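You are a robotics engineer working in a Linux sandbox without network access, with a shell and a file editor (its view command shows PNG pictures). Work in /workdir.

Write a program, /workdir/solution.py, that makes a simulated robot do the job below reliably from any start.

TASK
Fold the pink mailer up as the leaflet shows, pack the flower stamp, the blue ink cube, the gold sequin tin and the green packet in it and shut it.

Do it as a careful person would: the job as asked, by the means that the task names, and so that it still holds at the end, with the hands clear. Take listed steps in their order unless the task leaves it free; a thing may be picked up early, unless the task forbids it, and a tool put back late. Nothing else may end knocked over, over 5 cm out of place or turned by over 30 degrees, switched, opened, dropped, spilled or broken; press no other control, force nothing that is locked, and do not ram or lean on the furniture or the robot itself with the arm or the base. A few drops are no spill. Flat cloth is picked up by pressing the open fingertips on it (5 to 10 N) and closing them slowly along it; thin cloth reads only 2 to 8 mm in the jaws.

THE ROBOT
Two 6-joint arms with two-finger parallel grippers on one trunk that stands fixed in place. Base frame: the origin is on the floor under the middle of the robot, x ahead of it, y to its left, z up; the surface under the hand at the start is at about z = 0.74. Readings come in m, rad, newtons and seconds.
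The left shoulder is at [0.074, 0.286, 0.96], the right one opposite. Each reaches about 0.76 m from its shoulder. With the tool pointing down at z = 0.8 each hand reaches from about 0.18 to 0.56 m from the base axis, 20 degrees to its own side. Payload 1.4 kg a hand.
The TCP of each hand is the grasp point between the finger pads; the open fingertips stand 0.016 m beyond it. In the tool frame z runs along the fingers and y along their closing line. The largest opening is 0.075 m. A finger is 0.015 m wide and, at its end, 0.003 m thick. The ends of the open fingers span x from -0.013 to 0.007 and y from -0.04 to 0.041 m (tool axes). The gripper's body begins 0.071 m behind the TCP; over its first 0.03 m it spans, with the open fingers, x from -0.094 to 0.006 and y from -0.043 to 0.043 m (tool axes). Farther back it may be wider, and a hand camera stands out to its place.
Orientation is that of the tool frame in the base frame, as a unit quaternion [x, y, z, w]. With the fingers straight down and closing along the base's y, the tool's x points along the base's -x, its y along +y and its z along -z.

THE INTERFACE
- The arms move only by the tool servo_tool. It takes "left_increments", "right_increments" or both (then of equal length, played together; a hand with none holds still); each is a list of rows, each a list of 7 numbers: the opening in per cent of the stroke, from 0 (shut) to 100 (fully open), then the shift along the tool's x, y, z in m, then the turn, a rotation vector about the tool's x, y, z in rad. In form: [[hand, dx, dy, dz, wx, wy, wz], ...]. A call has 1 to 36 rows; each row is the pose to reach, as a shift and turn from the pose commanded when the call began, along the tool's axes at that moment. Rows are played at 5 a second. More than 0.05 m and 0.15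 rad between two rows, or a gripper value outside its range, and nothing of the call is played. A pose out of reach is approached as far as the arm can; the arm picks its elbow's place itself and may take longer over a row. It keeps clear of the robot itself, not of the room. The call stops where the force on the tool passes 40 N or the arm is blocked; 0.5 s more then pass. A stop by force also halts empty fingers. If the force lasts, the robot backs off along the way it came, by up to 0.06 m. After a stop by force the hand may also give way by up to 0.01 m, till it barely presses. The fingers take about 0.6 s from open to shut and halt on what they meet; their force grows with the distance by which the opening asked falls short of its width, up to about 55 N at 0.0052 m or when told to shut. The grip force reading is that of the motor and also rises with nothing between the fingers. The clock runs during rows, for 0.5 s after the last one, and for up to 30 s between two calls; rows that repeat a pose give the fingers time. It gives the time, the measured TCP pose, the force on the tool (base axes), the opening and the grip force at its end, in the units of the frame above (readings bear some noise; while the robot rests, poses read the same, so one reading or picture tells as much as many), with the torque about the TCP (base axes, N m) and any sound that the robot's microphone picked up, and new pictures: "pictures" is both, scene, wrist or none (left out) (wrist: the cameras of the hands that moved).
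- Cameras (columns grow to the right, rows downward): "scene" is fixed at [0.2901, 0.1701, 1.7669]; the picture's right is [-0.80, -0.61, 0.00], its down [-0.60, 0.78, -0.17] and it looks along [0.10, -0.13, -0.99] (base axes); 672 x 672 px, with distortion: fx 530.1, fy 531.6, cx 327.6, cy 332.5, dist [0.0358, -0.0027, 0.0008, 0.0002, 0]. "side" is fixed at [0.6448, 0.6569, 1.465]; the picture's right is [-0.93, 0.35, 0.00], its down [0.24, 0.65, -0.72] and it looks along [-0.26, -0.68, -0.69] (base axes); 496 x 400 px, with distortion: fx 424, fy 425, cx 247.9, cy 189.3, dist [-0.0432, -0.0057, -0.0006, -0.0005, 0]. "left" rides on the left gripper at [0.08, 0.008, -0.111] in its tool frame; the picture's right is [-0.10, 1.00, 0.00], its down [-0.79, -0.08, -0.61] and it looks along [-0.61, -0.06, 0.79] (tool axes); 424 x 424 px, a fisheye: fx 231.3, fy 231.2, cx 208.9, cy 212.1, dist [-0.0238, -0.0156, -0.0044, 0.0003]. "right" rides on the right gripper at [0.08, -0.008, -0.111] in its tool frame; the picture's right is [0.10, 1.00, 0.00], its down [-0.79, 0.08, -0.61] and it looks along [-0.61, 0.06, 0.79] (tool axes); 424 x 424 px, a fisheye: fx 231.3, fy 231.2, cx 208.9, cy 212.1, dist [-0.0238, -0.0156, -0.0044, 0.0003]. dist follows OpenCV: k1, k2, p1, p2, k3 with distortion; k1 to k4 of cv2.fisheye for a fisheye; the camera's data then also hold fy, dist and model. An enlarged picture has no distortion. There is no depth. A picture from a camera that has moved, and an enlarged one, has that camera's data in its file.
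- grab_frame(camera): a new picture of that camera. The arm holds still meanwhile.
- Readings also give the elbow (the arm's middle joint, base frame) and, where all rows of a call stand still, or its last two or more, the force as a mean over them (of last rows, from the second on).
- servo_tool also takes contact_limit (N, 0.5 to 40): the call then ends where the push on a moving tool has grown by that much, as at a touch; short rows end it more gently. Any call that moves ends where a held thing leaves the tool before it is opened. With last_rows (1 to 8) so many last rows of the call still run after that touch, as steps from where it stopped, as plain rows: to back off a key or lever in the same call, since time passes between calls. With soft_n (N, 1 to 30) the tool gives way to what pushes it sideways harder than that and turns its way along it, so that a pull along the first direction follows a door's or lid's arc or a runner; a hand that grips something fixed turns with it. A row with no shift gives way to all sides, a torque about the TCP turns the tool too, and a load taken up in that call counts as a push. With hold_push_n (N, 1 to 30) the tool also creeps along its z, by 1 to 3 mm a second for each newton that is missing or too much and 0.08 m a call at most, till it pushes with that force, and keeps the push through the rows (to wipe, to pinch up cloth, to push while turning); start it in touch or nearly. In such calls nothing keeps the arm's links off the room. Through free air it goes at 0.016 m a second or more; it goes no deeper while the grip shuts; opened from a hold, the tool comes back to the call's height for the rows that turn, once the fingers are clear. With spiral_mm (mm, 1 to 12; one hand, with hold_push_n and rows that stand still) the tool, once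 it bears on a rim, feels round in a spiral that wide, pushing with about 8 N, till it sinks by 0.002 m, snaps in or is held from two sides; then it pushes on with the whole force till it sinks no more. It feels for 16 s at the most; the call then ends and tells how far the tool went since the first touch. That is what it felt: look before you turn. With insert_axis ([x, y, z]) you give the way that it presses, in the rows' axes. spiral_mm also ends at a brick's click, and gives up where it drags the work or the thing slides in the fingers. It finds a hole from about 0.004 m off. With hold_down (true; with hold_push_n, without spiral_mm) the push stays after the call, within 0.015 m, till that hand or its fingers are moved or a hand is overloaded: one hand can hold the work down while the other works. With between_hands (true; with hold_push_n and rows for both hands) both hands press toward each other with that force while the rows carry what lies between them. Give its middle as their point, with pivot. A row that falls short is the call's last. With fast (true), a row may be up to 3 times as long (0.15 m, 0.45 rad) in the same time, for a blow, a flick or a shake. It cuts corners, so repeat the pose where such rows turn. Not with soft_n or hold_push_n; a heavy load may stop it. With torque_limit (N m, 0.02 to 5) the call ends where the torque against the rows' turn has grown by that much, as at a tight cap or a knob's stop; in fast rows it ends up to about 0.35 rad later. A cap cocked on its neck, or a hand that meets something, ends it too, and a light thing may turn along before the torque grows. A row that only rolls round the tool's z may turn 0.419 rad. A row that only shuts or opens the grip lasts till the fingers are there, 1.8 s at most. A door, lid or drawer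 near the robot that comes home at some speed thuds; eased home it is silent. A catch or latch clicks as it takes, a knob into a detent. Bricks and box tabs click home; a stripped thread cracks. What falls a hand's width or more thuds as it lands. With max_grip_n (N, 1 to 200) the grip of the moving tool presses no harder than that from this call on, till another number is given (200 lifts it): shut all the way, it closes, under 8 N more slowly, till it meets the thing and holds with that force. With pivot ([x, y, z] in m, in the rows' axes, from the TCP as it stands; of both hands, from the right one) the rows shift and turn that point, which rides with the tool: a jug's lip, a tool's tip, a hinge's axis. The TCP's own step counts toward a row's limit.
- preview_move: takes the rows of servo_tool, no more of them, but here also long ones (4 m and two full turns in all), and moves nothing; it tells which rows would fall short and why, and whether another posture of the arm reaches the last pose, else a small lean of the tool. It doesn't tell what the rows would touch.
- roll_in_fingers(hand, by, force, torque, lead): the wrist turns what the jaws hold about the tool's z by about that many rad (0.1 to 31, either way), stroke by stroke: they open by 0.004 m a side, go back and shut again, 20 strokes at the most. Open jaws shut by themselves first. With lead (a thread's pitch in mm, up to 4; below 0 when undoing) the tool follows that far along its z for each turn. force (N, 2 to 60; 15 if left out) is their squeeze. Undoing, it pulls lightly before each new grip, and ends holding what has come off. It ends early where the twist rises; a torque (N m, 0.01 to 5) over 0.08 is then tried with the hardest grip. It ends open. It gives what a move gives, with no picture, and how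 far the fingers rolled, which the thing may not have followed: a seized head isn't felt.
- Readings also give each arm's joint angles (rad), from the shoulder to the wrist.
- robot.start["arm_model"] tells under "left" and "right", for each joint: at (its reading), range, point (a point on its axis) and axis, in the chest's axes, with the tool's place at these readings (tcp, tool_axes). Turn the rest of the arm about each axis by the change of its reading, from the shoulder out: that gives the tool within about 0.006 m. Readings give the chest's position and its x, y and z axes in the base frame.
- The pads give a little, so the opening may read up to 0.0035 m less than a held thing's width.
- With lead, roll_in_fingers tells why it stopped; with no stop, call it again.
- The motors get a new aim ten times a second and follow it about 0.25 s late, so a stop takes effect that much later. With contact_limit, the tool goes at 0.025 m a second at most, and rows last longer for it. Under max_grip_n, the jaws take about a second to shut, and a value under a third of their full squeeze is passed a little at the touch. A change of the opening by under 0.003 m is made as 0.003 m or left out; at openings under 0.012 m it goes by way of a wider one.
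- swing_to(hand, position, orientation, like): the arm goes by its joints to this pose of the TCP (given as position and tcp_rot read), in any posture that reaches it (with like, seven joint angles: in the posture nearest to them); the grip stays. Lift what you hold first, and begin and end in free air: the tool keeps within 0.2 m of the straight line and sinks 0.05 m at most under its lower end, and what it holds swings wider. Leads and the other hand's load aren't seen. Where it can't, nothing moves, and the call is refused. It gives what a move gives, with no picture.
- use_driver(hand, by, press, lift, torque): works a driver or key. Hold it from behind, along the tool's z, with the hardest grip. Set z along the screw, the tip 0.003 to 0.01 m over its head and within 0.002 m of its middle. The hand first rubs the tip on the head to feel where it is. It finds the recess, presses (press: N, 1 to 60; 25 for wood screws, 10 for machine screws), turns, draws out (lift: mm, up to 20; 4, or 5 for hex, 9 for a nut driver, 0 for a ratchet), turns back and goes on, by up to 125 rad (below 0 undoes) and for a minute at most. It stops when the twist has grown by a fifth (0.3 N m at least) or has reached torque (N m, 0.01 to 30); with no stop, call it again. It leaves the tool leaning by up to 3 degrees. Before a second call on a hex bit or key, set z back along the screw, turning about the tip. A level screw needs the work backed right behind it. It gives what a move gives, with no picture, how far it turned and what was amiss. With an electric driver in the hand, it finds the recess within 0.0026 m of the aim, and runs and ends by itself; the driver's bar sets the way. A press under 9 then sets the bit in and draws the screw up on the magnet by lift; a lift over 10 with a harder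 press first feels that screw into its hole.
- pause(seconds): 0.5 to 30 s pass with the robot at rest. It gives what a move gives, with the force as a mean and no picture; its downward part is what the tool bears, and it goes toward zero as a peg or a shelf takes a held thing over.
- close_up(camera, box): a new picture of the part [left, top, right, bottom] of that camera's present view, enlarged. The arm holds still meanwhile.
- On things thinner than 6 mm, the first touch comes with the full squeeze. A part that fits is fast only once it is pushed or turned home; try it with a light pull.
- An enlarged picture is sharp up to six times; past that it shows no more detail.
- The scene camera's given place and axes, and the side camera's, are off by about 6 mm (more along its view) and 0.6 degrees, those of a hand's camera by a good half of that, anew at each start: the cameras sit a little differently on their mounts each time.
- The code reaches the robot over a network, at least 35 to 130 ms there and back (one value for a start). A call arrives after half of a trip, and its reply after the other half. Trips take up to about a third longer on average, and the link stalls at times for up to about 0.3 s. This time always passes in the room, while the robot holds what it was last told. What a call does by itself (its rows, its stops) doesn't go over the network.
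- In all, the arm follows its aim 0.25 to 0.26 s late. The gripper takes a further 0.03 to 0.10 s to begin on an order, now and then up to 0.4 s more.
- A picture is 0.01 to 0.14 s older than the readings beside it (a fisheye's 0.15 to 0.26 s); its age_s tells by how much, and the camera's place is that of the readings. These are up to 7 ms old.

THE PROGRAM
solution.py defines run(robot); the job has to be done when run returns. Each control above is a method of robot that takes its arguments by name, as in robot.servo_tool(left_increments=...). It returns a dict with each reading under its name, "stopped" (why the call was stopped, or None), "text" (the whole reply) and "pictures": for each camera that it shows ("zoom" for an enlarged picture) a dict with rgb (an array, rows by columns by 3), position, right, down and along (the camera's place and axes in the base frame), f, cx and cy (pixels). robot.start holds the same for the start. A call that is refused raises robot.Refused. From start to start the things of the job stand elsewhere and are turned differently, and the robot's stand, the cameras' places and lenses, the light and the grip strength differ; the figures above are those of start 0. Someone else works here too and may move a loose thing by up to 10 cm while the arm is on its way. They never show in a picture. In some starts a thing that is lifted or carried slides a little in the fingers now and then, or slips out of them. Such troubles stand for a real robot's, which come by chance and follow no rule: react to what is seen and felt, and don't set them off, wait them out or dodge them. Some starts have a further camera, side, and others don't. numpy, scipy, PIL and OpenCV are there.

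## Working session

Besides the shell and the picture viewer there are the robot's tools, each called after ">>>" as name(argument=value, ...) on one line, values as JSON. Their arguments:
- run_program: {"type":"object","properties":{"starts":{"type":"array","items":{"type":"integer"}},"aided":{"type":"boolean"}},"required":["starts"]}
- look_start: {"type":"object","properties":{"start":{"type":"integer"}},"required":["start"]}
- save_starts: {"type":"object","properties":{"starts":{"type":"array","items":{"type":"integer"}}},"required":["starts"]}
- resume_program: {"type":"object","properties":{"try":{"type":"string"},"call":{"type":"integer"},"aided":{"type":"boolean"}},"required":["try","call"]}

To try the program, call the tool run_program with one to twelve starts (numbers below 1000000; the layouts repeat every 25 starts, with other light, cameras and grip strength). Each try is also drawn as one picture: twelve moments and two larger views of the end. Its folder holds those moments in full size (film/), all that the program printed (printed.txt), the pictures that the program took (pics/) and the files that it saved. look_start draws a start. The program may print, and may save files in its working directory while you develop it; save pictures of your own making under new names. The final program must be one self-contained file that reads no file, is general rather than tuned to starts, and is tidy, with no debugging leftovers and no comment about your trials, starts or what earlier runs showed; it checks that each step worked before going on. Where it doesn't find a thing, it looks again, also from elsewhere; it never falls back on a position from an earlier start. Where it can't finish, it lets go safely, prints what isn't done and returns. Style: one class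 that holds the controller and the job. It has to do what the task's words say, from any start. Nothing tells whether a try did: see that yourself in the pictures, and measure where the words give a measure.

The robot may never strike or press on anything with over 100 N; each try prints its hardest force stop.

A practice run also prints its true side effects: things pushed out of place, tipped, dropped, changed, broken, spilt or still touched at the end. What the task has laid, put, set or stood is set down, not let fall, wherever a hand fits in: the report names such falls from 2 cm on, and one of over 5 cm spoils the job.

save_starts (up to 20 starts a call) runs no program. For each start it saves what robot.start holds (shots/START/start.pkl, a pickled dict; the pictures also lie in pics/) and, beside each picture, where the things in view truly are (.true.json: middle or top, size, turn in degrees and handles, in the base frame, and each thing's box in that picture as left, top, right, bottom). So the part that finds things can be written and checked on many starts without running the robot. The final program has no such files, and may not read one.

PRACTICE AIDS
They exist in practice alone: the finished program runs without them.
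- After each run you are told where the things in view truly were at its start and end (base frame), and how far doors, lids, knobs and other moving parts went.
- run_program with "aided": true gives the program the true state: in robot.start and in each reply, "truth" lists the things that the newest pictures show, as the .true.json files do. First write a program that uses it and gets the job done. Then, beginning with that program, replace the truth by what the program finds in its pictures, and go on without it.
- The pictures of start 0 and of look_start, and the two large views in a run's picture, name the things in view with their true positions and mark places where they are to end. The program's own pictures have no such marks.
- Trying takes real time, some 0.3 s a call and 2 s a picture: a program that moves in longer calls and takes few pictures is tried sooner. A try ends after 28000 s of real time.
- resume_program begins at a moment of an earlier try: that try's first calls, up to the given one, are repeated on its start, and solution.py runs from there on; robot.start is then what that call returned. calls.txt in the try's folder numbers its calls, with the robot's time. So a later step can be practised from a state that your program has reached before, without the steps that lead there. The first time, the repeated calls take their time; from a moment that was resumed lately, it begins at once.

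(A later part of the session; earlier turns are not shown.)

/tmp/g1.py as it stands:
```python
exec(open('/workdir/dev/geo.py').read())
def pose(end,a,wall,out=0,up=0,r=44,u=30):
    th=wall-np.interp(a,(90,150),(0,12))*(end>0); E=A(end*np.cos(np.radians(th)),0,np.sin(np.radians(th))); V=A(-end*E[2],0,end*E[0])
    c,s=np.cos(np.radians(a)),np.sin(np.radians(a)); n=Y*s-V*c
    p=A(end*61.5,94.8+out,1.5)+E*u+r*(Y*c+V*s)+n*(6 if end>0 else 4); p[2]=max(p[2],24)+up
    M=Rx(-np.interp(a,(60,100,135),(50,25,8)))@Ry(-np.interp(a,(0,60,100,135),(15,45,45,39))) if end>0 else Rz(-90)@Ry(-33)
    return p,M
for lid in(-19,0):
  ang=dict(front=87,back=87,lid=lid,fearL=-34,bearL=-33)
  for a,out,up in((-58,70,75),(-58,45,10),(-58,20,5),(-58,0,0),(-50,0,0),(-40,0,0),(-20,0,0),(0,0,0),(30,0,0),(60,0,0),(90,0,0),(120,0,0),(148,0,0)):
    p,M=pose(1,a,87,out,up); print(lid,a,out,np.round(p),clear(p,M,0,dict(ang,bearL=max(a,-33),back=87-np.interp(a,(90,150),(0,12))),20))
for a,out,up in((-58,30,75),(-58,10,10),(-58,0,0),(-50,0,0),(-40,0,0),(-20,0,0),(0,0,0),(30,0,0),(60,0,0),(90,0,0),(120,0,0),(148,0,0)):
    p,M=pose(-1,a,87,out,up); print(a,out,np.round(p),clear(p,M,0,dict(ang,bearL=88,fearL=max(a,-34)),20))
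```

```bash
cd /workdir && sed -n 355,360p src/a_base.py; sed -n 1,52p src/a_goods.py; cat src/c_vision.py; cat dev/g1.py | head -60
```

```text
    drop[light[:, 4:] < 0.4 * light[:, :-4]] = 0
    offsets = offsets[2:-2]
    best = np.clip((drop * np.exp(-0.5 * (offsets / reach / 1.5) ** 2)).argmax(1), 1, len(offsets) - 2)
    before, peak, after = (drop[np.arange(len(best)), best + k] for k in (-1, 0, 1))
    fraction = np.clip(0.5 * (before - after) / np.minimum(before - 2 * peak + after, -1e-9), -1, 1)
    return offsets[best] + 0.5 * fraction, peak > 0.05


# --------------------------------------------------------------- the goods

# Colours are log(red / green), log(blue / green) and half the log of the lightness.
BLUE, LETTERS, GREEN, GOLD = (-0.24, 0.48, -0.13), (-0.1, 0.25, 0.05), (-0.3, -0.65, -0.18), (0.25, -0.65, -0.08)
WOOD, FLOWER, LABEL = (0.19, -0.33, 0.12), (0.28, -0.36, -0.5), (0.09, -0.17, 0.16)
SUPPORTS = {9.0: (0.19, -0.33, -0.03), 0.0: (-0.03, -0.14, -0.15), 3.0: (0.39, -0.03, -0.08)}
SHADE = (0.06, -0.08, -0.35)


def oblong(length, width):
    return vec((1, 1, 0), (-1, 1, 0), (-1, -1, 0), (1, -1, 0)) * (length / 2, width / 2, 0)


def disc(width):
    return np.array([Rz(angle) @ X * width / 2 for angle in range(0, 360, 15)])


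def posed(height, *marks):
    """One way a good can lie: its height, and the shapes and colours of its body and print from above."""
    body = marks[0][0]
    return SimpleNamespace(height=height, marks=marks, size=np.ptp(body, axis=0)[:2], round=len(body) > 4,
                           least_share=0.62 if len(marks) > 1 else 0.75)


def good(row, column, *marks, height=17.0):
    """A thing to pack: its slot in the box, its looks when upright, and when it has fallen on an edge or its face."""
    upright, colour = posed(height, *marks), marks[0][1]
    on_edge = [posed(tall, (oblong(long, height), colour)) for long, tall in set(itertools.permutations(upright.size))]
    return SimpleNamespace(row=row, column=column, pitch=40 if row > 0 else 15,
                           upright=upright, fallen=on_edge + [posed(height, marks[0])])


GOODS = {
    "flower stamp": good(1, 1, (oblong(50, 36), WOOD), (disc(21), FLOWER), (disc(6), WOOD)),
    "blue ink cube": good(1, -1, (oblong(36, 36), BLUE), (disc(22), LETTERS)),
    "gold sequin tin": good(-1, 1, (disc(46), GOLD), (disc(35), LABEL)),
    "green packet": good(-1, -1, (oblong(54, 36), GREEN), (oblong(46, 28), LABEL)),
}


def tints(colour):
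    red, green, blue = np.log(colour + 8).transpose(2, 0, 1)
    return np.dstack([red - green, blue - green, (red + green + blue) / 6])


def likeness(shape, yaw, support, foot, pitch):
    """How a good looks on the level of its top, where its foot appears shifted."""
    half = int((np.hypot(*shape.size) / 2 + 1) / pitch)
    image = np.full((6 * half + 3, 6 * half + 3, 3), SUPPORTS[support], np.float32)
    marks = [(outline @ Rz(yaw).T, colour) for outline, colour in shape.marks]

    # -------------------------------------------------------------- seeing

    def box_pose(self, state=None):
        box = (self.state if state is None else state)[BOX_STATE:]
        return box[:3].copy(), rotation([box[3], box[4], 0]) @ rotation(box[5] * Z)

    def box_place(self):
        """The mailer's x, y and heading."""
        box = self.state[BOX_STATE:]
        return vec(box[0], box[1], wrapped(np.degrees(box[5])))

    def angle(self, name):
        return np.degrees(self.state[HINGE_STATE[name]])

    def panel_poses(self, state):
        origin, axes = self.box_pose(state)
        angles = {name: np.degrees(state[i]) for name, i in HINGE_STATE.items()}
        poses = {name: panel_pose(name, **angles) for name in PANELS}
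        return {name: (axes @ turn, axes @ shift + origin) for name, (turn, shift) in poses.items()}

    def assume(self, index, value, spread):
        self.covariance[index, :] = self.covariance[:, index] = 0
        self.state[index], self.covariance[index, index] = value, spread ** 2

    def assume_place(self, place, spread=15.0):
        self.assume(BOX_STATE, place[0], spread)
        self.assume(BOX_STATE + 1, place[1], spread)
        self.assume(BOX_STATE + 5, np.radians(place[2]), spread / 150)

    def assume_angles(self, angles, spread=4.0):
        for name, angle in angles.items():
            self.assume(HINGE_STATE[name], np.radians(angle), np.radians(spread))

    def picture(self, camera, box=None):
        """A new picture, with its pinkness and with what the arm read at the time."""
        if box is None:
            shot = self.call("grab_frame", camera=camera)["pictures"][camera]
        else:
            shot = self.call("close_up", camera=camera, box=[int(edge) for edge in box])["pictures"]["zoom"]
        colour = cv2.GaussianBlur(shot["rgb"].astype(np.float32), (0, 0), 0.7)
        light = colour.sum(2)
        picture = dict(shot, camera=camera, colour=colour, light=light,
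                       pink=(light - 3 * colour[..., 1]) / (light + 40),
                       told=(1000 * np.asarray(shot["position"]), np.c_[shot["right"], shot["down"], shot["along"]]))
        if camera in HANDS:
            joints, (tcp, turn) = self.read_joints(camera), self.read_pose(camera)
            place, axes = picture["told"]
            picture.update(joints=joints, torques=weight_torques(self.chains[camera], joints),
                           mount=((place - tcp) @ turn, turn.T @ axes))
        return picture

    def camera_pose(self, picture, state):
        camera = picture["camera"]
        if camera not in HANDS:
            place, axes = picture["told"]
            return place + state[SCENE_STATE:SCENE_STATE + 3], rotation(state[SCENE_STATE + 3:SCENE_STATE + 6]) @ axes
        tcp, turn = self.tool_pose(camera, picture["joints"], state, picture["torques"])
        place, axes = picture["mount"]
        arm = state[ARM_STATE[camera]:]
        return tcp + turn @ (place + arm[15:18]), turn @ rotation(arm[18:21]) @ axes

    def view(self, picture, state=None, play=np.zeros(6)):
        place, axes = self.camera_pose(picture, self.state if state is None else state)
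        return dict(picture, place=place + play[:3], axes=rotation(play[3:]) @ axes)

    def fit_fingers(self, hand):
        """Finds how a hand's camera sits from the outline of its own fingertips."""
        picture = self.picture(hand, (120, 140, 300, 320))
        points, along, finger = finger_edges(self.gap(hand))
        light = cv2.GaussianBlur(picture["light"], (0, 0), 0.7)
        mount = slice(ARM_STATE[hand] + 15, ARM_STATE[hand] + 21)
        state, prior = self.state.copy(), np.linalg.inv(self.covariance)

        def seated(error):
            return dict(picture, place=picture["mount"][0] + error[:3], axes=rotation(error[3:]) @ picture["mount"][1])

        for reach in (30, 30, 20, 12, 8, 5, 4, 4):
            pixels, normals = image_normals(seated(state[mount]), points, along)
            normals *= -finger[:, None]
            offsets = np.arange(-reach - 2, reach + 2.01, 0.25)
            profile = sample(light, pixels[:, None] + offsets[:, None] * normals[:, None])
            rise = np.nan_to_num(profile[:, 8:] - profile[:, :-8])
            jacobian = np.zeros((len(points), STATE_SIZE))
            jacobian[:, mount] = np.transpose([((project(seated(state[mount] + nudge), points) - pixels) * normals).sum(1)
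                                               for nudge in 1e-5 * np.eye(6)]) / 1e-5
            step, information = robust_step(jacobian, offsets[4:-4][rise.argmax(1)], 0.5 * (rise.max(1) > 25),
                                            max(0.7, reach / 4), prior, state - self.state)
            state += step
        self.state, self.covariance = state, np.linalg.inv(information)

    def edge_terms(self, picture, state, first, poses, reach):
        """The misses of the mailer's outline in a picture and how they change with the state."""
        view = self.view(picture, state, state[first:first + 6])
        rim, pixels, normals, names = silhouette_edges(view, poses)
        if len(rim) < 3:
            return np.zeros((0, len(state))), np.zeros(0)
        misses, seen = pink_edges(view, pixels, normals, reach)
        rim, pixels, normals, names = rim[seen], pixels[seen], normals[seen], names[seen]
        slope = np.transpose([((project(view, rim + 0.1 * axis) - pixels) * normals).sum(1) for axis in (X, Y, Z)]) / 0.1
        by_camera = -np.c_[slope, np.cross(rim - view["place"], slope)]
        jacobian = np.zeros((len(rim), len(state)))
        jacobian[:, first:first + 6] = by_camera
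        place, axes = self.camera_pose(picture, state)
        own = ARM_STATE.get(picture["camera"], SCENE_STATE)
        for i in range(own, own + (21 if picture["camera"] in HANDS else 6)):
            nudged = state.copy()
            nudged[i] += 1e-5
            new_place, new_axes = self.camera_pose(picture, nudged)
            twist = new_axes @ np.linalg.inv(axes)
            jacobian[:, i] = by_camera @ np.r_[new_place - place, twist[2, 1], twist[0, 2], twist[1, 0]] / 1e-5
        jacobian[:, BOX_STATE:BOX_STATE + 6] = np.c_[slope, np.cross(rim - self.box_pose(state)[0], slope)]
        for hinge, i in HINGE_STATE.items():
            moves = np.isin(names, [name for name in PANELS if hangs_on(name, hinge)])
            turn, shift = poses[hinge]
            levers = rim[moves] - turn @ PANELS[hinge].hinge - shift
            jacobian[moves, i] = np.cross(levers, slope[moves]) @ turn @ PANELS[hinge].axis
        return jacobian, misses[seen]

    def fit(self, pictures, reaches):
        """Fits arms, cameras and mailer to its outline; gives the new estimate and the share of edges that agree."""
        start = np.r_[self.state, np.zeros(6 * len(pictures))]
        play = np.concatenate([np.repeat((0.6, 0.002) if picture["camera"] in HANDS else (0.2, 0.0003), 3)
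                               for picture in pictures])
        prior = np.diag(np.r_[np.zeros(STATE_SIZE), play ** -2])
        prior[:STATE_SIZE, :STATE_SIZE] = np.linalg.inv(self.covariance)
        state = start.copy()
        for reach in reaches:
            poses = self.panel_poses(state)
            jacobian, misses = map(np.concatenate, zip(*(
                self.edge_terms(picture, state, STATE_SIZE + 6 * k, poses, reach) for k, picture in enumerate(pictures))))
            step, information = robust_step(jacobian, misses, 0.3, max(0.6, reach / 4), prior, state - start)
            state += step
        covariance = np.linalg.inv(information)[:STATE_SIZE, :STATE_SIZE]
        return state[:STATE_SIZE], covariance, (abs(misses) < 1.2).sum() / (len(misses) + 20)

    def agreement(self, views, state):
        """How much pink, less how much table, the mailer would cover in the views."""
        poses = self.panel_poses(state)
        return sum(float(view["evidence"][silhouette(view, poses) > 0].sum()) for view in views)

    def evidence(self, picture):
        pink = picture["pink"]
        return dict(self.view(picture), evidence=np.clip(pink / 0.04 - 1, 0, 1) - np.clip(-pink / 0.03 - 0.3, 0, 1))

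    def search_hinge(self, pictures, name, low, high):
        views, trial = [self.evidence(picture) for picture in pictures], self.state.copy()
        scores = {}
        for angle in sweep(low, high, 4):
            trial[HINGE_STATE[name]] = np.radians(angle)
            scores[angle] = self.agreement(views, trial) - 0.3 * abs(angle - self.angle(name))
        self.assume_angles({name: max(scores, key=scores.get)})

    def search_box(self, picture, headings):
        """Finds the mailer, in its present shape, anywhere on the table in a scene picture."""
        view, pitch = self.evidence(picture), 4.0
        xs, ys = np.arange(-200, 1100, pitch), np.arange(-700, 900, pitch)
        evidence = from_above(view, view["evidence"], xs, ys, TABLE)
        around, trial, best = np.arange(-320, 321, pitch), self.state.copy(), (0.0, None)
        x, y = trial[BOX_STATE:BOX_STATE + 2]
        for heading in headings:
            trial[BOX_STATE + 5] = np.radians(heading)
            mask = silhouette(view, self.panel_poses(trial)).astype(np.float32)
            shape = from_above(view, mask, x + around, y + around, TABLE)
            scores = cv2.matchTemplate(evidence, shape, cv2.TM_CCORR)
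            i, j = np.unravel_index(scores.argmax(), scores.shape)
            if scores[i, j] > max(best[0], 0.25 * shape.sum()):
                best = scores[i, j], (xs[i] - around[0], ys[j] - around[0], heading)
        if best[1] is None:
            raise RuntimeError("the mailer is not seen")
        return vec(*best[1])

    def follow_box(self, scene, spread):
        """Loosens the mailer's place by spread, or takes a new one if it has been moved."""
        place = self.box_place()
        found = self.search_box(scene, place[2] + sweep(-28, 28, 4))
        if np.linalg.norm((found - place) * (1, 1, 2)) > 15:
            self.assume_place(found)
        else:
            for i, more in ((BOX_STATE, spread), (BOX_STATE + 1, spread), (BOX_STATE + 5, spread / 150)):
                self.covariance[i, i] += more ** 2

    def look(self, **loose):
        """Measures the mailer's place and its hinges; loose ones are sought between two angles."""
        pictures = [self.picture(camera) for camera in ("scene",) + HANDS]
        self.follow_box(pictures[0], 8.0)
        self.assume_angles({name: self.angle(name) for name in HINGES if abs(self.angle(name)) > 3}, 3.0)
        self.assume_angles(dict.fromkeys(self.locked, 90), 0.5)
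        for reaches in ((20, 14, 10, 6), (8, 6, 4, 3, 3)):
            for name, (low, high) in loose.items():
                if name not in self.locked:
                    self.search_hinge(pictures, name, low, high)
            state, covariance, share = self.fit(pictures, reaches)
            self.state[BOX_STATE:] = state[BOX_STATE:]
        if share < 0.5:
            raise RuntimeError("the mailer does not look as expected")
        self.state, self.covariance = state, covariance

    def map_room(self, picture):
        """For each spot of the table, the distance to the nearest thing other than the blank."""
        view = self.view(picture)
        red, green = picture["colour"][..., 0], picture["colour"][..., 1]
        warmth = (red - green) / (red + green + 25)
        blank = silhouette(view, self.panel_poses(self.state))
        margin, ring = (cv2.dilate(blank, np.ones((size, size), np.uint8)) for size in (9, 41))
        table = np.percentile(warmth[ring > margin], 25)
        taken = ((warmth > table + 0.06) & (margin == 0)).astype(np.uint8)
        for hand in HANDS:
            tcp, _, points, _ = forward(self.chains[hand], self.read_joints(hand))
            for a, b, radius in zip(points[1:5], [*points[2:5], tcp], (70, 60, 70, 115)):
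                ends = np.round(project(view, [a, b])).astype(int).tolist()
                cv2.line(taken, *ends, 0, int(2 * radius * view["f"] / np.linalg.norm(a - view["place"])))
        taken = from_above(view, taken, np.arange(0, 1000, 4.0), np.arange(-500, 700, 4.0), TABLE)
        taken = cv2.morphologyEx(taken, cv2.MORPH_OPEN, np.ones((4, 4), np.uint8))
        self.room = 4 * cv2.distanceTransform(1 - taken, cv2.DIST_L2, 5) - 4 * cv2.distanceTransform(taken, cv2.DIST_L2, 5)

    def clearance(self, place, points):
        origin, axes = table_pose(*place)
        x, y, _ = (points @ axes.T + origin).T
        return sample(self.room, np.c_[(y + 500) / 4, x / 4][None], 0.0).min()
exec(open('/workdir/dev/dry2.py').read().split("if __name__")[0])
import json,glob
N=['flower stamp','blue ink cube','gold sequin tin','green packet']
def truth(k): return {a['name']:a for f in glob.glob(f'/workdir/shots/{k}/**/*.true.json',recursive=True) for a in json.load(open(f))['things']}
if __name__=='__main__':
  d=Dry(); d.use('right',TIP)
  for k in range(25):
    T=truth(k); out=[]
    for n in N:
        if n not in T: out.append('?'); continue
        c=1000*np.array(T[n]['centre']); c[2]=752; res=[]
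        yaws=T[n]['yaw']+90*np.arange(4) if 'tin' not in n else [bearing(c-vec(60,-300,0))]
        for y in yaws:
            for p in range(0,60,4):
                if d.reaches('right',c,Rz(y)@Ry(-p)@DOWN,5): res.append((p,int(wrapped(y)))); break
        out.append(f'({c[0]:.0f},{c[1]:.0f}) '+','.join(f'{p}@{y}' for p,y in sorted(res)[:2]))
    print(k,' | '.join(out))
```

```bash
cd /workdir && cat src/d_fold.py
```

```text
    # ------------------------------------------------------- common actions

    def rest(self, *hands):
        """Takes hands to the mailer's sides, from where their cameras see it."""
        x, y, _ = self.box_place()
        pose = table_pose(np.clip(x, 380, 430), np.clip(y, 60, 200), 5)
        for hand in hands:
            self.use(hand, TIP)
        self.travel({hand: [self.in_base(hand, at((-10, 200, 130), Rz(-90) @ Ry(-30), FULL_GAP, NONE), pose)]
                     for hand in hands}, step=40, swing=8, grip=200)
        for hand in hands:
            self.regain_command(hand)

    def release(self, hand, back=50.0):
        """Opens a hand a little and draws it back along its fingers."""
        gap = min(FULL_GAP, max(self.gap(hand) + 6, 32.0))
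        self.travel({hand: [at(push=NONE), at(gap=gap)]}, dwell=2, grip=200)
        self.withdraw(hand, back)

    def withdraw(self, hand, back):
        tip, turn = self.aim(hand)
        self.travel({hand: [at(push=NONE), at(tip - back * turn[:, 2])]})

    def let_go(self):
        for hand in HANDS:
            for action in (self.release, self.rise, self.rest):
                try:
                    action(hand)
                except RuntimeError as trouble:
                    print(f"While letting go: {trouble}.")

    def rise(self, hand, height=115.0):
        tip = self.aim(hand)[0]
        self.travel({hand: [at(push=NONE), at(tip + Z * max(0.0, TABLE + height - tip[2]))]})

    def pinch(self, hand, way, grip, least, most):
        """Shuts a hand at the end of a way and checks what it holds."""
        self.go(hand, *way, at(gap=0), dwell=4, grip=grip)
        self.check_grip(hand, least, most)

    def check_grip(self, hand, least=0.8, most=6.0):
        if not least < self.gap(hand) < most:
            raise RuntimeError(f"the {hand} hand does not hold the card")

    def check_way(self, hand, most=17.0):
        if np.linalg.norm(self.spot(hand)[0] - self.aim(hand)[0]) > most:
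            raise RuntimeError(f"the {hand} hand is held up")

    def bear_on(self, hand, place, turn, gap, force):
        """Stands a hand's fingertips on the mailer and leans on it."""
        self.use(hand, HEEL)
        self.go(hand, at(place + 30 * Z, turn, gap), at(place + 8 * Z))
        self.lean(hand, place, force)

    def lean(self, hand, place, force, way=-Z):
        push = 0.35 * force
        self.go(hand, at(place), at(push=push * way), step=5)
        for _ in range(4):
            lacking = force - self.borne(hand)
            if lacking < 0.17 * force:
                return
            push += min(8.0, 0.55 * lacking)
            self.go(hand, at(push=push * way))

    def slide(self, hands, place, drag=0.0):
        """Moves the mailer along the table with hands that hold it or bear on it."""
        start, (origin, axes) = self.box_place(), self.box_pose()
        change = np.r_[place[:2] - start[:2], wrapped(place[2] - start[2])]
        ways = {}
        for hand in hands:
            tip, turn = self.aim(hand)
            poses = [table_pose(*(start + t * change)) for t in sweep(0, 1, 0.125)[1:]]
            way = [(shift + spin @ axes.T @ (tip - origin), spin @ axes.T @ turn) for shift, spin in poses]
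            course = way[-1][0] - tip
            push = self.pushes[hand] + drag * course / (np.linalg.norm(course) + 2)
            ways[hand] = [at(*pose, push=push) for pose in way]
        self.travel(ways, step=12, swing=3, dwell=2)
        self.assume_place(place)

    def off_place(self, name):
        return np.linalg.norm((self.box_place() - self.places[name]) * (1.5, 1, 3))

    def best_place(self, wanted, options, footprint, start=None):
        """The option nearest the wanted place where a footprint, also on its way from start, is clear."""
        def cost(place):
            way = [place] if start is None else [start + t * (place - start) for t in (0.4, 0.7, 1.0)]
            room = min(self.clearance(stop, footprint) for stop in way)
            return np.linalg.norm((place - wanted) * (1.5, 1, 2)) + 12 * max(0.0, 15 - room)

        return min(map(np.array, options), key=cost)

    # --------------------------------------------------------- first steps

    def survey(self):
        """Finds the blank, learns how arms and cameras truly sit, and chooses where to work."""
        self.travel({hand: [ASIDE[hand]] for hand in HANDS}, step=45, swing=8)
        for hand in HANDS:
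            self.regain_command(hand)
        self.state, self.covariance = first_estimate()
        scene = self.picture("scene")
        self.assume_place(vec(400, 100, 0))
        self.assume_place(self.search_box(scene, sweep(-180, 176, 4)), 30)
        self.state, self.covariance, _ = self.fit([scene], (10, 6, 4, 3, 3))
        self.map_room(scene)
        x, y, _ = self.box_place()
        middle = vec(np.clip(x + 30, 370, 450), np.clip(y, 60, 160), TABLE + 110)
        for number, (lean, pitch, roll) in enumerate([(10, 10, 0), (10, 35, 60), (30, 20, -60), (-10, 30, 0)]):
            ways = {}
            for hand, mirror in MIRROR.items():
                tip = middle + mirror @ (170 * Y)
                facing = Rz(bearing(tip - self.chains[hand].points[0]))
                ways[hand] = [at(tip, facing @ mirror @ Rx(-lean) @ Ry(-pitch) @ Rz(-roll) @ mirror @ DOWN)]
            self.travel(ways, step=40, swing=8, dwell=1)
            if number == 0:
                for hand in HANDS:
                    self.fit_fingers(hand)
            pictures = [self.picture(camera) for camera in ("scene",) + HANDS]
            self.follow_box(pictures[0], 1.0)
            self.state, self.covariance, share = self.fit(pictures, (30, 30, 20, 14, 10, 6, 4, 3, 3))
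            if share < 0.5:
                raise RuntimeError("the blank does not look as expected")
        self.choose_places()

    def choose_places(self):
        """Places to lay the blank, to fold its walls and to pack it, clear of the other things."""
        def rims(*names):
            return np.vstack([PANELS[name].rim for name in PANELS if name.endswith(names)])

        def patch(xs, ys):
            return np.array([(x, y, 0) for x in sweep(*xs, 15) for y in sweep(*ys, 15)])

        def in_reach(place):
            origin, axes = table_pose(*place)
            return np.linalg.norm((origin + axes @ vec(150, -50, 0) - self.chains["right"].points[0])[:2]) < 650

        sides, ys = rims("back_ear", "inner"), sweep(110, 190, 10)
        folding = np.vstack([sides, patch((-30, 20), (-262, 262)), patch((60, 185), (-140, 140))])
        fold = self.best_place(vec(410, 120, 7), itertools.product(sweep(400, 410, 5), ys, (7, 10)), folding)
        flat = np.vstack([sides, rims("tuck", "wing"), patch((150, 260), (140, 200))])
        options = filter(in_reach, itertools.product(sweep(325, 375, 10), ys, sweep(4, 20, 4)))
        self.places = {
            "fold": fold,
            "flat": self.best_place(vec(365, fold[1], 8), options, flat, self.box_place()),
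            "pack": self.best_place(vec(405, 60, 8), [(405, y, 8) for y in sweep(60, 90, 10)], patch((-65, 65), (-105, 105)))}

    def lay_out(self):
        """Slides the flat blank to its place under two fingertips."""
        place = self.places["flat"]
        for _ in range(4):
            now = self.box_place()
            if self.off_place("flat") < 24:
                return
            spot = min((vec(0, 150, 3), vec(90, 125, 3), vec(190, 105, 3)),
                       key=lambda spot: abs((now[0] + place[0]) / 2 + spot[0] - 440))
            turns = {}
            for hand in HANDS:
                self.use(hand, TIP)
                ends = [self.in_base(hand, at(spot), table_pose(*end))[0] for end in (now, place)]
                far = max(np.linalg.norm((end - self.chains[hand].points[0])[:2]) for end in ends)
                facing = Rz(bearing(sum(ends) / 2 - self.chains[hand].points[0]) - (now[2] + place[2]) / 2)
                turns[hand] = Rx(-8) @ MIRROR[hand] @ facing @ MIRROR[hand] @ Ry(-np.interp(far, (400, 650), (0, 44)))
            self.together({hand: [at(spot + 60 * Z, turns[hand], 0)] for hand in HANDS}, step=40, swing=8, dwell=1)
            self.look()
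            if np.linalg.norm(self.box_place() - now) > 12:
                continue
            self.together({hand: [at(spot + 9 * Z)] for hand in HANDS})
            self.together({hand: [at(spot), at(push=-7 * Z)] for hand in HANDS}, step=5, dwell=1)
            self.slide(HANDS, place, 3.5)
            self.together({hand: [at(push=NONE), at(spot + 90 * Z, gap=FULL_GAP)] for hand in HANDS}, dwell=1)
            self.look()
        raise RuntimeError("the blank does not stay under the fingers")

    # ---------------------------------------------------- front and back wall

    def raise_wing(self, force):
        """Pushes the left wing up by its edge, to have a handle on the flat blank."""
        hinge, length, gap = WING_HINGE + 192 * X, 53.1, 41.0
        edge, place = hinge + length * Y, vec(150, 50, 3)
        facing = bearing(self.local("right", self.chains["right"].points[0]) - place) + 180
        self.use("right", HEEL)
        self.bear_on("right", place, self.posture("right", (place, place + 40 * Z), (
            Rz(facing) @ Ry(-pitch) for pitch in sweep(8, 48, 4))), FULL_GAP, 24)
        self.use("left", pad_corner(Rx(-9) @ Ry(-12), Y, gap))
        turn = self.posture("left", (edge, hinge + 60 * Z), (Rx(-9) @ Ry(-pitch) for pitch in sweep(12, 40, 4)))
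        self.go("left", at(edge + vec(0, 25, 45), turn, gap), dwell=1)
        self.look()
        self.go("left", at(edge + vec(0, 5, 8)))
        self.go("left", at(edge + vec(0, 4, -2.5)), step=5, dwell=1)
        bearing_down = self.pushes["right"][2] * Z
        self.together({"left": [at(edge + vec(0, 4 - 4 * t, -2.5), push=-t * (force * Y + 6 * Z)) for t in (0.25, 0.5, 0.75, 1)],
                       "right": [at(push=bearing_down - 0.4 * t * force * Y) for t in (0.25, 0.5, 0.75, 1)]}, dwell=1)
        self.go("left", *(at(arc(hinge, Y, a, length, 1.5) + 3 * Z, push=-arc(NONE, Y, a, force) - max(0, 6 - 0.6 * a) * Z)
                          for a in sweep(5, 60, 5)), step=4)
        clear = arc(hinge, Y, 45, length + 12)
        self.together({"left": [at(clear, push=NONE), at(clear + vec(5, 40, 0))], "right": [at(push=bearing_down)]},
                      step=15, dwell=1)
        self.look(left_wing=(0, 48))

    def wing_grip(self, back=0.0, lid=0.0, wing=None, lift=0.0, push=None, gap=None, away=0.0):
        """The waypoint that holds the left wing; lift tips the blank up about its front wall."""
        high = np.interp(lift, (32, 70), (0, 1))
        wing = np.interp(back, (10, 90), (40, 2)) - 18 * high if wing is None else wing
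        turn, shift = panel_pose("left_wing", back=back, lid=lid, left_wing=wing)
        tip = FRONT_HINGE + Ry(-lift) @ (turn @ (WING_HINGE + vec(204, 43, 0)) + shift - FRONT_HINGE)
        turn = Ry(-lift) @ turn @ Rx(-90) @ Ry(np.interp(back, (5, 90), (-12, 52)) + 35 * high)
        return at(tip + away * turn[:, 2], turn, gap, push)

    def take_flat_wing(self):
        for force in (9, 11, 13):
            if self.angle("left_wing") < 13:
                self.raise_wing(force)
        if self.angle("left_wing") < 13:
            raise RuntimeError("the wing does not come up")
        turn = self.wing_grip()[1]
        self.use("left", pad_corner(turn, Y, 28))
        self.go("left", at((196, 160, 40), turn, 28), at((196, 152, 5)))
        self.go("left", at((196, 120, 5)), step=10)
        self.use("left", PAD)
        self.go("left", self.wing_grip(gap=9), step=8)
        self.pinch("left", [], 14, 0.8, 6)
        self.assume_angles({"left_wing": 38})

    def take_raised_wing(self):
        angles = [self.angle(name) for name in ("back", "lid", "left_wing")]
        self.use("left", PAD)
        self.go("left", self.wing_grip(*angles, gap=50, away=75), self.wing_grip(*angles))
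        self.pinch("left", [], 14, 0.8, 6)

    def crease_front(self):
        """Tips the blank up over its front wall, which then stands off the table."""
        self.rise("right", 60)
        self.bear_on("right", vec(-95, 15, 3), Rx(-25) @ Rz(-90), 37, 24)
        self.go("left", *(self.wing_grip(min(5, a / 6), lift=a) for a in sweep(6, 70, 7)), step=20)
        self.go("left", *(self.wing_grip(5, lift=a) for a in (60, 50, 40, 32)), step=30)
        self.rise("right", 55)
        self.use("right", HEEL)
        self.together({"left": [self.wing_grip(5, lift=a) for a in (20, 10, 0)],
                       "right": [at((-85, 30, 75)), at((-50, 60, 90)), at((-5, 75, 90), Rz(-90) @ Ry(-42), 40)]}, step=20, dwell=1)
        self.check_grip("left")
        self.look(front=(0, 48))
        if self.angle("front") < 18:
            raise RuntimeError("the front wall does not stay off the table")

    def raise_back(self):
        """Bends the back wall half up and takes the blank to the folding place."""
        self.bear_on("right", vec(-5, 42, 3), Rz(-90) @ Ry(-42), 8, 24)
        self.go("left", *(self.wing_grip(b, push=Ry(-b) @ Z * b / 70) for b in sweep(self.angle("back") + 10, 90, 10)), step=20)
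        self.go("left", *(self.wing_grip(b, push=NONE) for b in sweep(80, 48, 11)), step=20)
        self.assume_angles({"back": 47, "lid": 0, "left_wing": 26})
        self.check_grip("left")
        self.go("right", at(push=-2 * Z))
        self.slide(HANDS, self.places["fold"])
        self.rise("right", 60)

    def back_by_grip(self):
        """The back wall's angle, told by where the left hand holds the lid while it leans back."""
        x, _, z = self.local("left", self.spot("left")[0]) - BACK_HINGE
        wall, lid, span = 63.2, 79.3, np.hypot(x, z)
        return bearing((x, z)) + np.degrees(np.arccos(min(1.0, (wall ** 2 + span ** 2 - lid ** 2) / (2 * wall * span))))

    def fold_back(self):
        """Folds the back wall far over by the left wing, so that it springs back to upright."""
        if self.angle("back") < 14:
            self.take_flat_wing()
        else:
            self.take_raised_wing()
        if self.angle("front") < 18:
            self.crease_front()
        if self.angle("back") < 40 or self.off_place("fold") > 40:
            self.raise_back()
        self.use("right", HEEL)
        self.go("right", at((0, 205, 70), Rz(-90) @ Ry(-30), FULL_GAP), dwell=1)
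        self.look(back=(30, 90))
        self.bear_on("right", vec(0, 212, 3), Rz(-90) @ Ry(-30), FULL_GAP, 27)
        self.go("left", *(self.wing_grip(b, push=Ry(-b) @ Z * b / 70) for b in sweep(self.angle("back"), 130, 10)), step=20)
        self.go("left", self.wing_grip(130), dwell=2, grip=45)
        self.go("left", *(self.wing_grip(*angles, push=-8 * Z) for angles in [(136, -12), (141, -26), (144, -38)]), step=8)
        for back in sweep(147, 175, 4):
            self.go("left", self.wing_grip(back, 100 - back, push=-10 * Z), dwell=1)
            if self.back_by_grip() > 154.5 or self.borne("left") > 27:
                break
        self.wait(7)
        self.check_grip("left")
        way = [(135, -35, 2), (118, -8, -10), (100, 12, -20), (90, 22, -28), (90, 22, -28), (85, 10, -12), (82, 0, 0)]
        self.go("left", *(self.wing_grip(*angles, push=NONE) for angles in way), step=20)
        self.release("left")
        self.rise("right")
        self.rest(*HANDS)
        self.assume_angles({"back": 88, "lid": -19, "left_wing": 3, "left_back_ear": -32, "right_back_ear": -32}, 8)
        self.look(back=(60, 100), lid=(-36, 8))
        if self.angle("back") < 80:
            raise RuntimeError("the back wall does not stand")

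    def fold_front(self):
        """Pushes the front wall far over, so that it springs back to upright."""
        hinge, turn, gap = FRONT_HINGE + 48 * Y, Rx(-33) @ Ry(-18) @ Rz(-90), 30.0

        def behind(angle, force):
            return at(arc(hinge, -X, angle, np.interp(angle, (20, 70), (56, 54)), 1.5) + 3 * Z,
                      push=Ry(angle) @ Z * force * np.interp(angle, (20, 60, 135), (0, 2, 3.5)))

        self.use("right", HEEL)
        self.together({"left": [at((-60, 150, 140), turn, gap)], "right": [at((10, 100, 110), Rz(-90) @ Ry(-42), 8)]})
        self.bear_on("right", vec(16, 42, 3), Rz(-90) @ Ry(-42), 8, 24)
        self.use("left", pad_corner(turn, -X, gap))
        start = self.angle("front")
        under = arc(hinge, -X, start, 62.8, 1.5) + vec(3, 0, -12)
        self.go("left", at(under + vec(-22, 0, 30)), at(under - 16 * X))
        self.go("left", at(under), step=6)
        self.go("left", *(behind(a, 1) for a in sweep(start - 5, 142, 9)), step=10, dwell=1)
        for far in sweep(147, 171, 4):
            self.go("left", behind(far, 1), dwell=1)
            x, _, z = self.local("left", self.spot("left")[0]) - hinge
            if bearing((-x, z)) > 155 or self.borne("left") > 25:
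                break
        self.wait(7)
        self.go("left", *(behind(a, 0) for a in sweep(far, 70, 14)), at(arc(hinge, -X, 60, 80, 14) + 10 * Z), step=15)
        self.rise("right")
        self.go("left", at((-60, 190, 130)))
        self.rest(*HANDS)
        self.assume_angles({"front": 88, "left_front_ear": -38, "right_front_ear": -38}, 8)
        self.look(front=(40, 100))
        if self.angle("front") < 80:
            raise RuntimeError("the front wall does not stand")

    # --------------------------------------------------- ears and side walls

    def hold_front(self, hand):
        """Takes the mailer by its front wall; gives the grip's place and turn."""
        def on_wall(angle, y=55.0, z=32.0):
            return vec(-61.5 - z / np.tan(np.radians(angle)), y, z)

        wall, turn = self.angle("front"), Rz(-90) @ Ry(-35)
        self.use(hand, TIP)
        self.go(hand, at(on_wall(80, 80, 105), turn, 40), at(on_wall(wall - 4, 65, 70)), at(on_wall(wall)))
        self.pinch(hand, [at(gap=20), at(on_wall(90), gap=8)], 30, 0.8, 6)
        self.go(hand, at(push=-4 * Z), dwell=1)
        self.assume_angles({"front": 90})
        return on_wall(90), turn

    def hold_side(self, hand):
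        """Takes the mailer by a finished side wall; gives the grip's place and turn."""
        place, turn = vec(-8, 94.8, 30), Ry(-24)
        self.use(hand, TIP)
        self.go(hand, at(place + 70 * Z, turn, 32), at(place))
        self.pinch(hand, [at(gap=14)], 30, 5, 13)
        self.go(hand, at(push=-4 * Z), dwell=1)
        return place, turn

    def fold_ear(self, hand, wall):
        """Pushes an ear in and far round with the shut fingers, so that it springs back to square."""
        name, is_back = f"left_{wall}_ear", wall == "back"
        end, stands, far = (1 if is_back else -1), self.angle(wall), (148 if is_back else 146)

        def behind(angle, force=0.0, offset=NONE):
            leans = stands - is_back * np.interp(angle, (90, 150), (0, 12))
            turn, shift = panel_pose(name, **{wall: leans, name: angle})
            tip = turn @ vec(end * 91.5, 138.8, -4.5 if is_back else -2.5) + shift
            tool = (Rx(-np.interp(angle, (60, 100, 135), (50, 25, 8)))
                    @ Ry(-np.interp(angle, (0, 60, 100, 135), (15, 45, 45, 39))) if is_back else Rz(-90) @ Ry(-33))
            return at(np.maximum(tip, (-np.inf, -np.inf, 24)) + offset, tool, 0, force * turn[:, 2])

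        way_in = [(18, 70, 75), (18, 40, 10), (14, 0, 0)] if is_back else [(-18, 30, 75), (-18, 10, 10), (-14, 0, 0)]
        self.use(hand, TIP)
        self.go(hand, *(behind(-45, 0, offset) for offset in way_in))
        self.go(hand, *(behind(a, 1) for a in sweep(-45, 90, 15)), *(behind(a, 1.3) for a in sweep(102, far, 12)), step=15, dwell=1)
        self.wait(5)
        self.go(hand, *(behind(a) for a in sweep(far, 70, 16)[1:]), behind(70, 0, (0, 15, 10)), behind(70, 0, (0, 25, 75)))
        self.assume_angles({f"{hand}_{wall}_ear": 88})

    def fold_ears(self, hand):
        holder, ears = OTHER[hand], {wall: f"{hand}_{wall}_ear" for wall in ("front", "back")}
        self.hold_front(holder)
        if self.off_place("fold") > 30:
            self.slide([holder], self.places["fold"])
        self.look()
        for wall, ear in ears.items():
            if self.angle(ear) < 55:
                self.fold_ear(hand, wall)
        self.rest(hand)
        self.release(holder, 70)
        self.rest(holder)
        self.look(back=(56, 100), **{ear: (-48, 100) for ear in ears.values()})
        if min(map(self.angle, ears.values())) < 55:
            raise RuntimeError(f"the {hand} ears are not in")

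    def right_back(self, hand):
        """Pushes the back wall upright again where the ears have pulled it back."""
        def behind(angle, out=0.0, force=0.0):
            return at(arc(BACK_HINGE + (78 + out) * Y, X, angle, np.interp(angle, (40, 90), (52, 38)), 3),
                      Rx(-62) @ Ry(-12), 0, -force * X)

        self.use(hand, HEEL)
        self.go(hand, behind(45, 100))
        self.go(hand, behind(45), step=15)
        self.go(hand, *(behind(a, force=2) for a in sweep(55, 96, 11)), step=10, dwell=1)
        self.go(hand, behind(65), behind(65, 100))
        self.assume_angles({"back": 85})

    def side_waypoint(self, y, z, lean, gap=0.0, pitch=24.0):
        """A waypoint at a side wall, for the pad of the finger nearer the mailer's middle."""
        turn = Rx(-lean) @ Ry(-pitch)
        return at(vec(-8, y, z) + turn @ Y * gap / 2, turn, gap)

    def roll_side(self, hand, grip):
        """Tips the mailer to get a finger under a side flap, raises it and rolls its end inward."""
        def tipped(angle, force=0.0):
            return at(98.2 * Y + Rx(-angle) @ (grip[0] - 98.2 * Y), Rx(-angle) @ grip[1], push=-force * Z)

        def raising(angle):
            _, y, z = arc(SIDE_HINGE, Y, angle, 116 - angle / 45, angle / 22.5)
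            return self.side_waypoint(y, z, 42, 0, np.interp(angle, (0, 60), (10, 24)))

        def rolling(angle):
            crest = vec(0, 98.2, 64.6) + Rx(min(90, 0.65 * angle)) @ Z * 6.8
            _, y, z = arc(crest, Y, 90 + angle, 44, np.interp(angle, (0, 90, 180), (4, 2.5, 1.5)))
            lean = np.interp(angle, (0, 70, 110, 160), (42, 20, 15, 0))
            outside = (np.interp(angle, (95, 130, 170), (114, 102, 99.7)) - y) / np.cos(np.radians(lean))
            return self.side_waypoint(y, z, lean, np.interp(angle, (10, 70), (0, 70)) if angle < 95 else outside)

        holder = OTHER[hand]
        self.use(hand, TIP)
        self.go(hand, *(self.side_waypoint(250, z, 42, 0, 10) for z in (90, 12)))
        self.go(holder, tipped(7), swing=3.5)
        self.go(hand, self.side_waypoint(214, 9, 42, 0, 10), step=10)
        self.go(holder, tipped(0), tipped(0, 5), swing=2.3)
        self.go(hand, *map(raising, sweep(13, 90, 9)), step=12)
        self.go(hand, *map(rolling, sweep(15, 150, 8)), step=8)

    def squeeze_side(self, hand):
        """Shuts the fingers on a rolled side wall while they rub upward, which lifts its tabs over the base."""
        for _ in range(3):
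            self.go(hand, self.side_waypoint(80.8, 22, 0, 30), step=8, dwell=1, grip=200)
            self.go(hand, *(self.side_waypoint(*pad, 0, gap) for pad, gap in
                            [((82.8, 27), 25), ((84.8, 32), 20), ((86.8, 36), 16), ((89.8, 39), 10), ((93.8, 40), 0)]),
                    dwell=3, grip=55)
            if self.gap(hand) < 12:
                break
            self.go(hand, self.side_waypoint(78.8, 40, 0, 32), dwell=1, grip=200)
        self.check_grip(hand, 5, 12)

    def lock_side(self, hand):
        """Draws a squeezed side wall down till its tabs click into the base."""
        clicks = self.clicks
        self.squeeze_side(hand)
        self.go(hand, self.side_waypoint(93.8, 37, 0), dwell=3, grip=14)
        for z in sweep(32, 5, 3):
            if self.clicks >= clicks + 2 or self.borne(hand) > 30:
                break
            self.go(hand, self.side_waypoint(93.8, z, 0), dwell=1)
        self.go(hand, self.side_waypoint(78.8, z + 5, 0, 30), dwell=2, grip=200)
        self.go(hand, self.side_waypoint(79.8, 100, 0, 30))
        return self.clicks > clicks

    def level_top(self, hand):
        """Presses the inner edge of a side wall's top down level."""
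        place = vec(-4, 92.5, 0)
        self.use(hand, HEEL)
        turn = self.posture(hand, (place + 55 * Z, place + 100 * Z), (Ry(-pitch) for pitch in sweep(4, 44, 4)))
        self.go(hand, at(place + 92 * Z, turn, 0), at(place + 76 * Z))
        for z in sweep(68, 50, 3):
            self.go(hand, at(place + z * Z), dwell=1)
            if self.borne(hand) > 21:
                break
        self.go(hand, at(place + 100 * Z))

    def fold_side(self, hand):
        holder = OTHER[hand]
        grip = self.hold_side(holder) if self.locked else self.hold_front(holder)
        self.look(back=(56, 100))
        if self.angle("back") < 84:
            self.right_back(hand)
        self.roll_side(hand, grip)
        if not self.lock_side(hand):
            raise RuntimeError(f"the {hand} wall's tabs did not click")
        self.locked |= {"front", "back", *(f"{hand}_{part}" for part in ("outer", "top", "inner", "front_ear", "back_ear"))}
        self.regain_command(hand)
        self.level_top(hand)
        self.rest(hand)
        self.release(holder, 70)
        self.rest(holder)
        self.look()

    def bring_near(self):
        """Slides the box to where the right hand reaches all of it."""
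        for _ in range(3):
            self.rest(*HANDS)
            self.look(lid=(-40, 8))
            if self.off_place("pack") < 25:
                return
            self.hold_side("right")
            self.go("right", at(push=NONE))
            self.slide(["right"], self.places["pack"])
            self.release("right", 70)
        raise RuntimeError("the box does not follow the hand")
```

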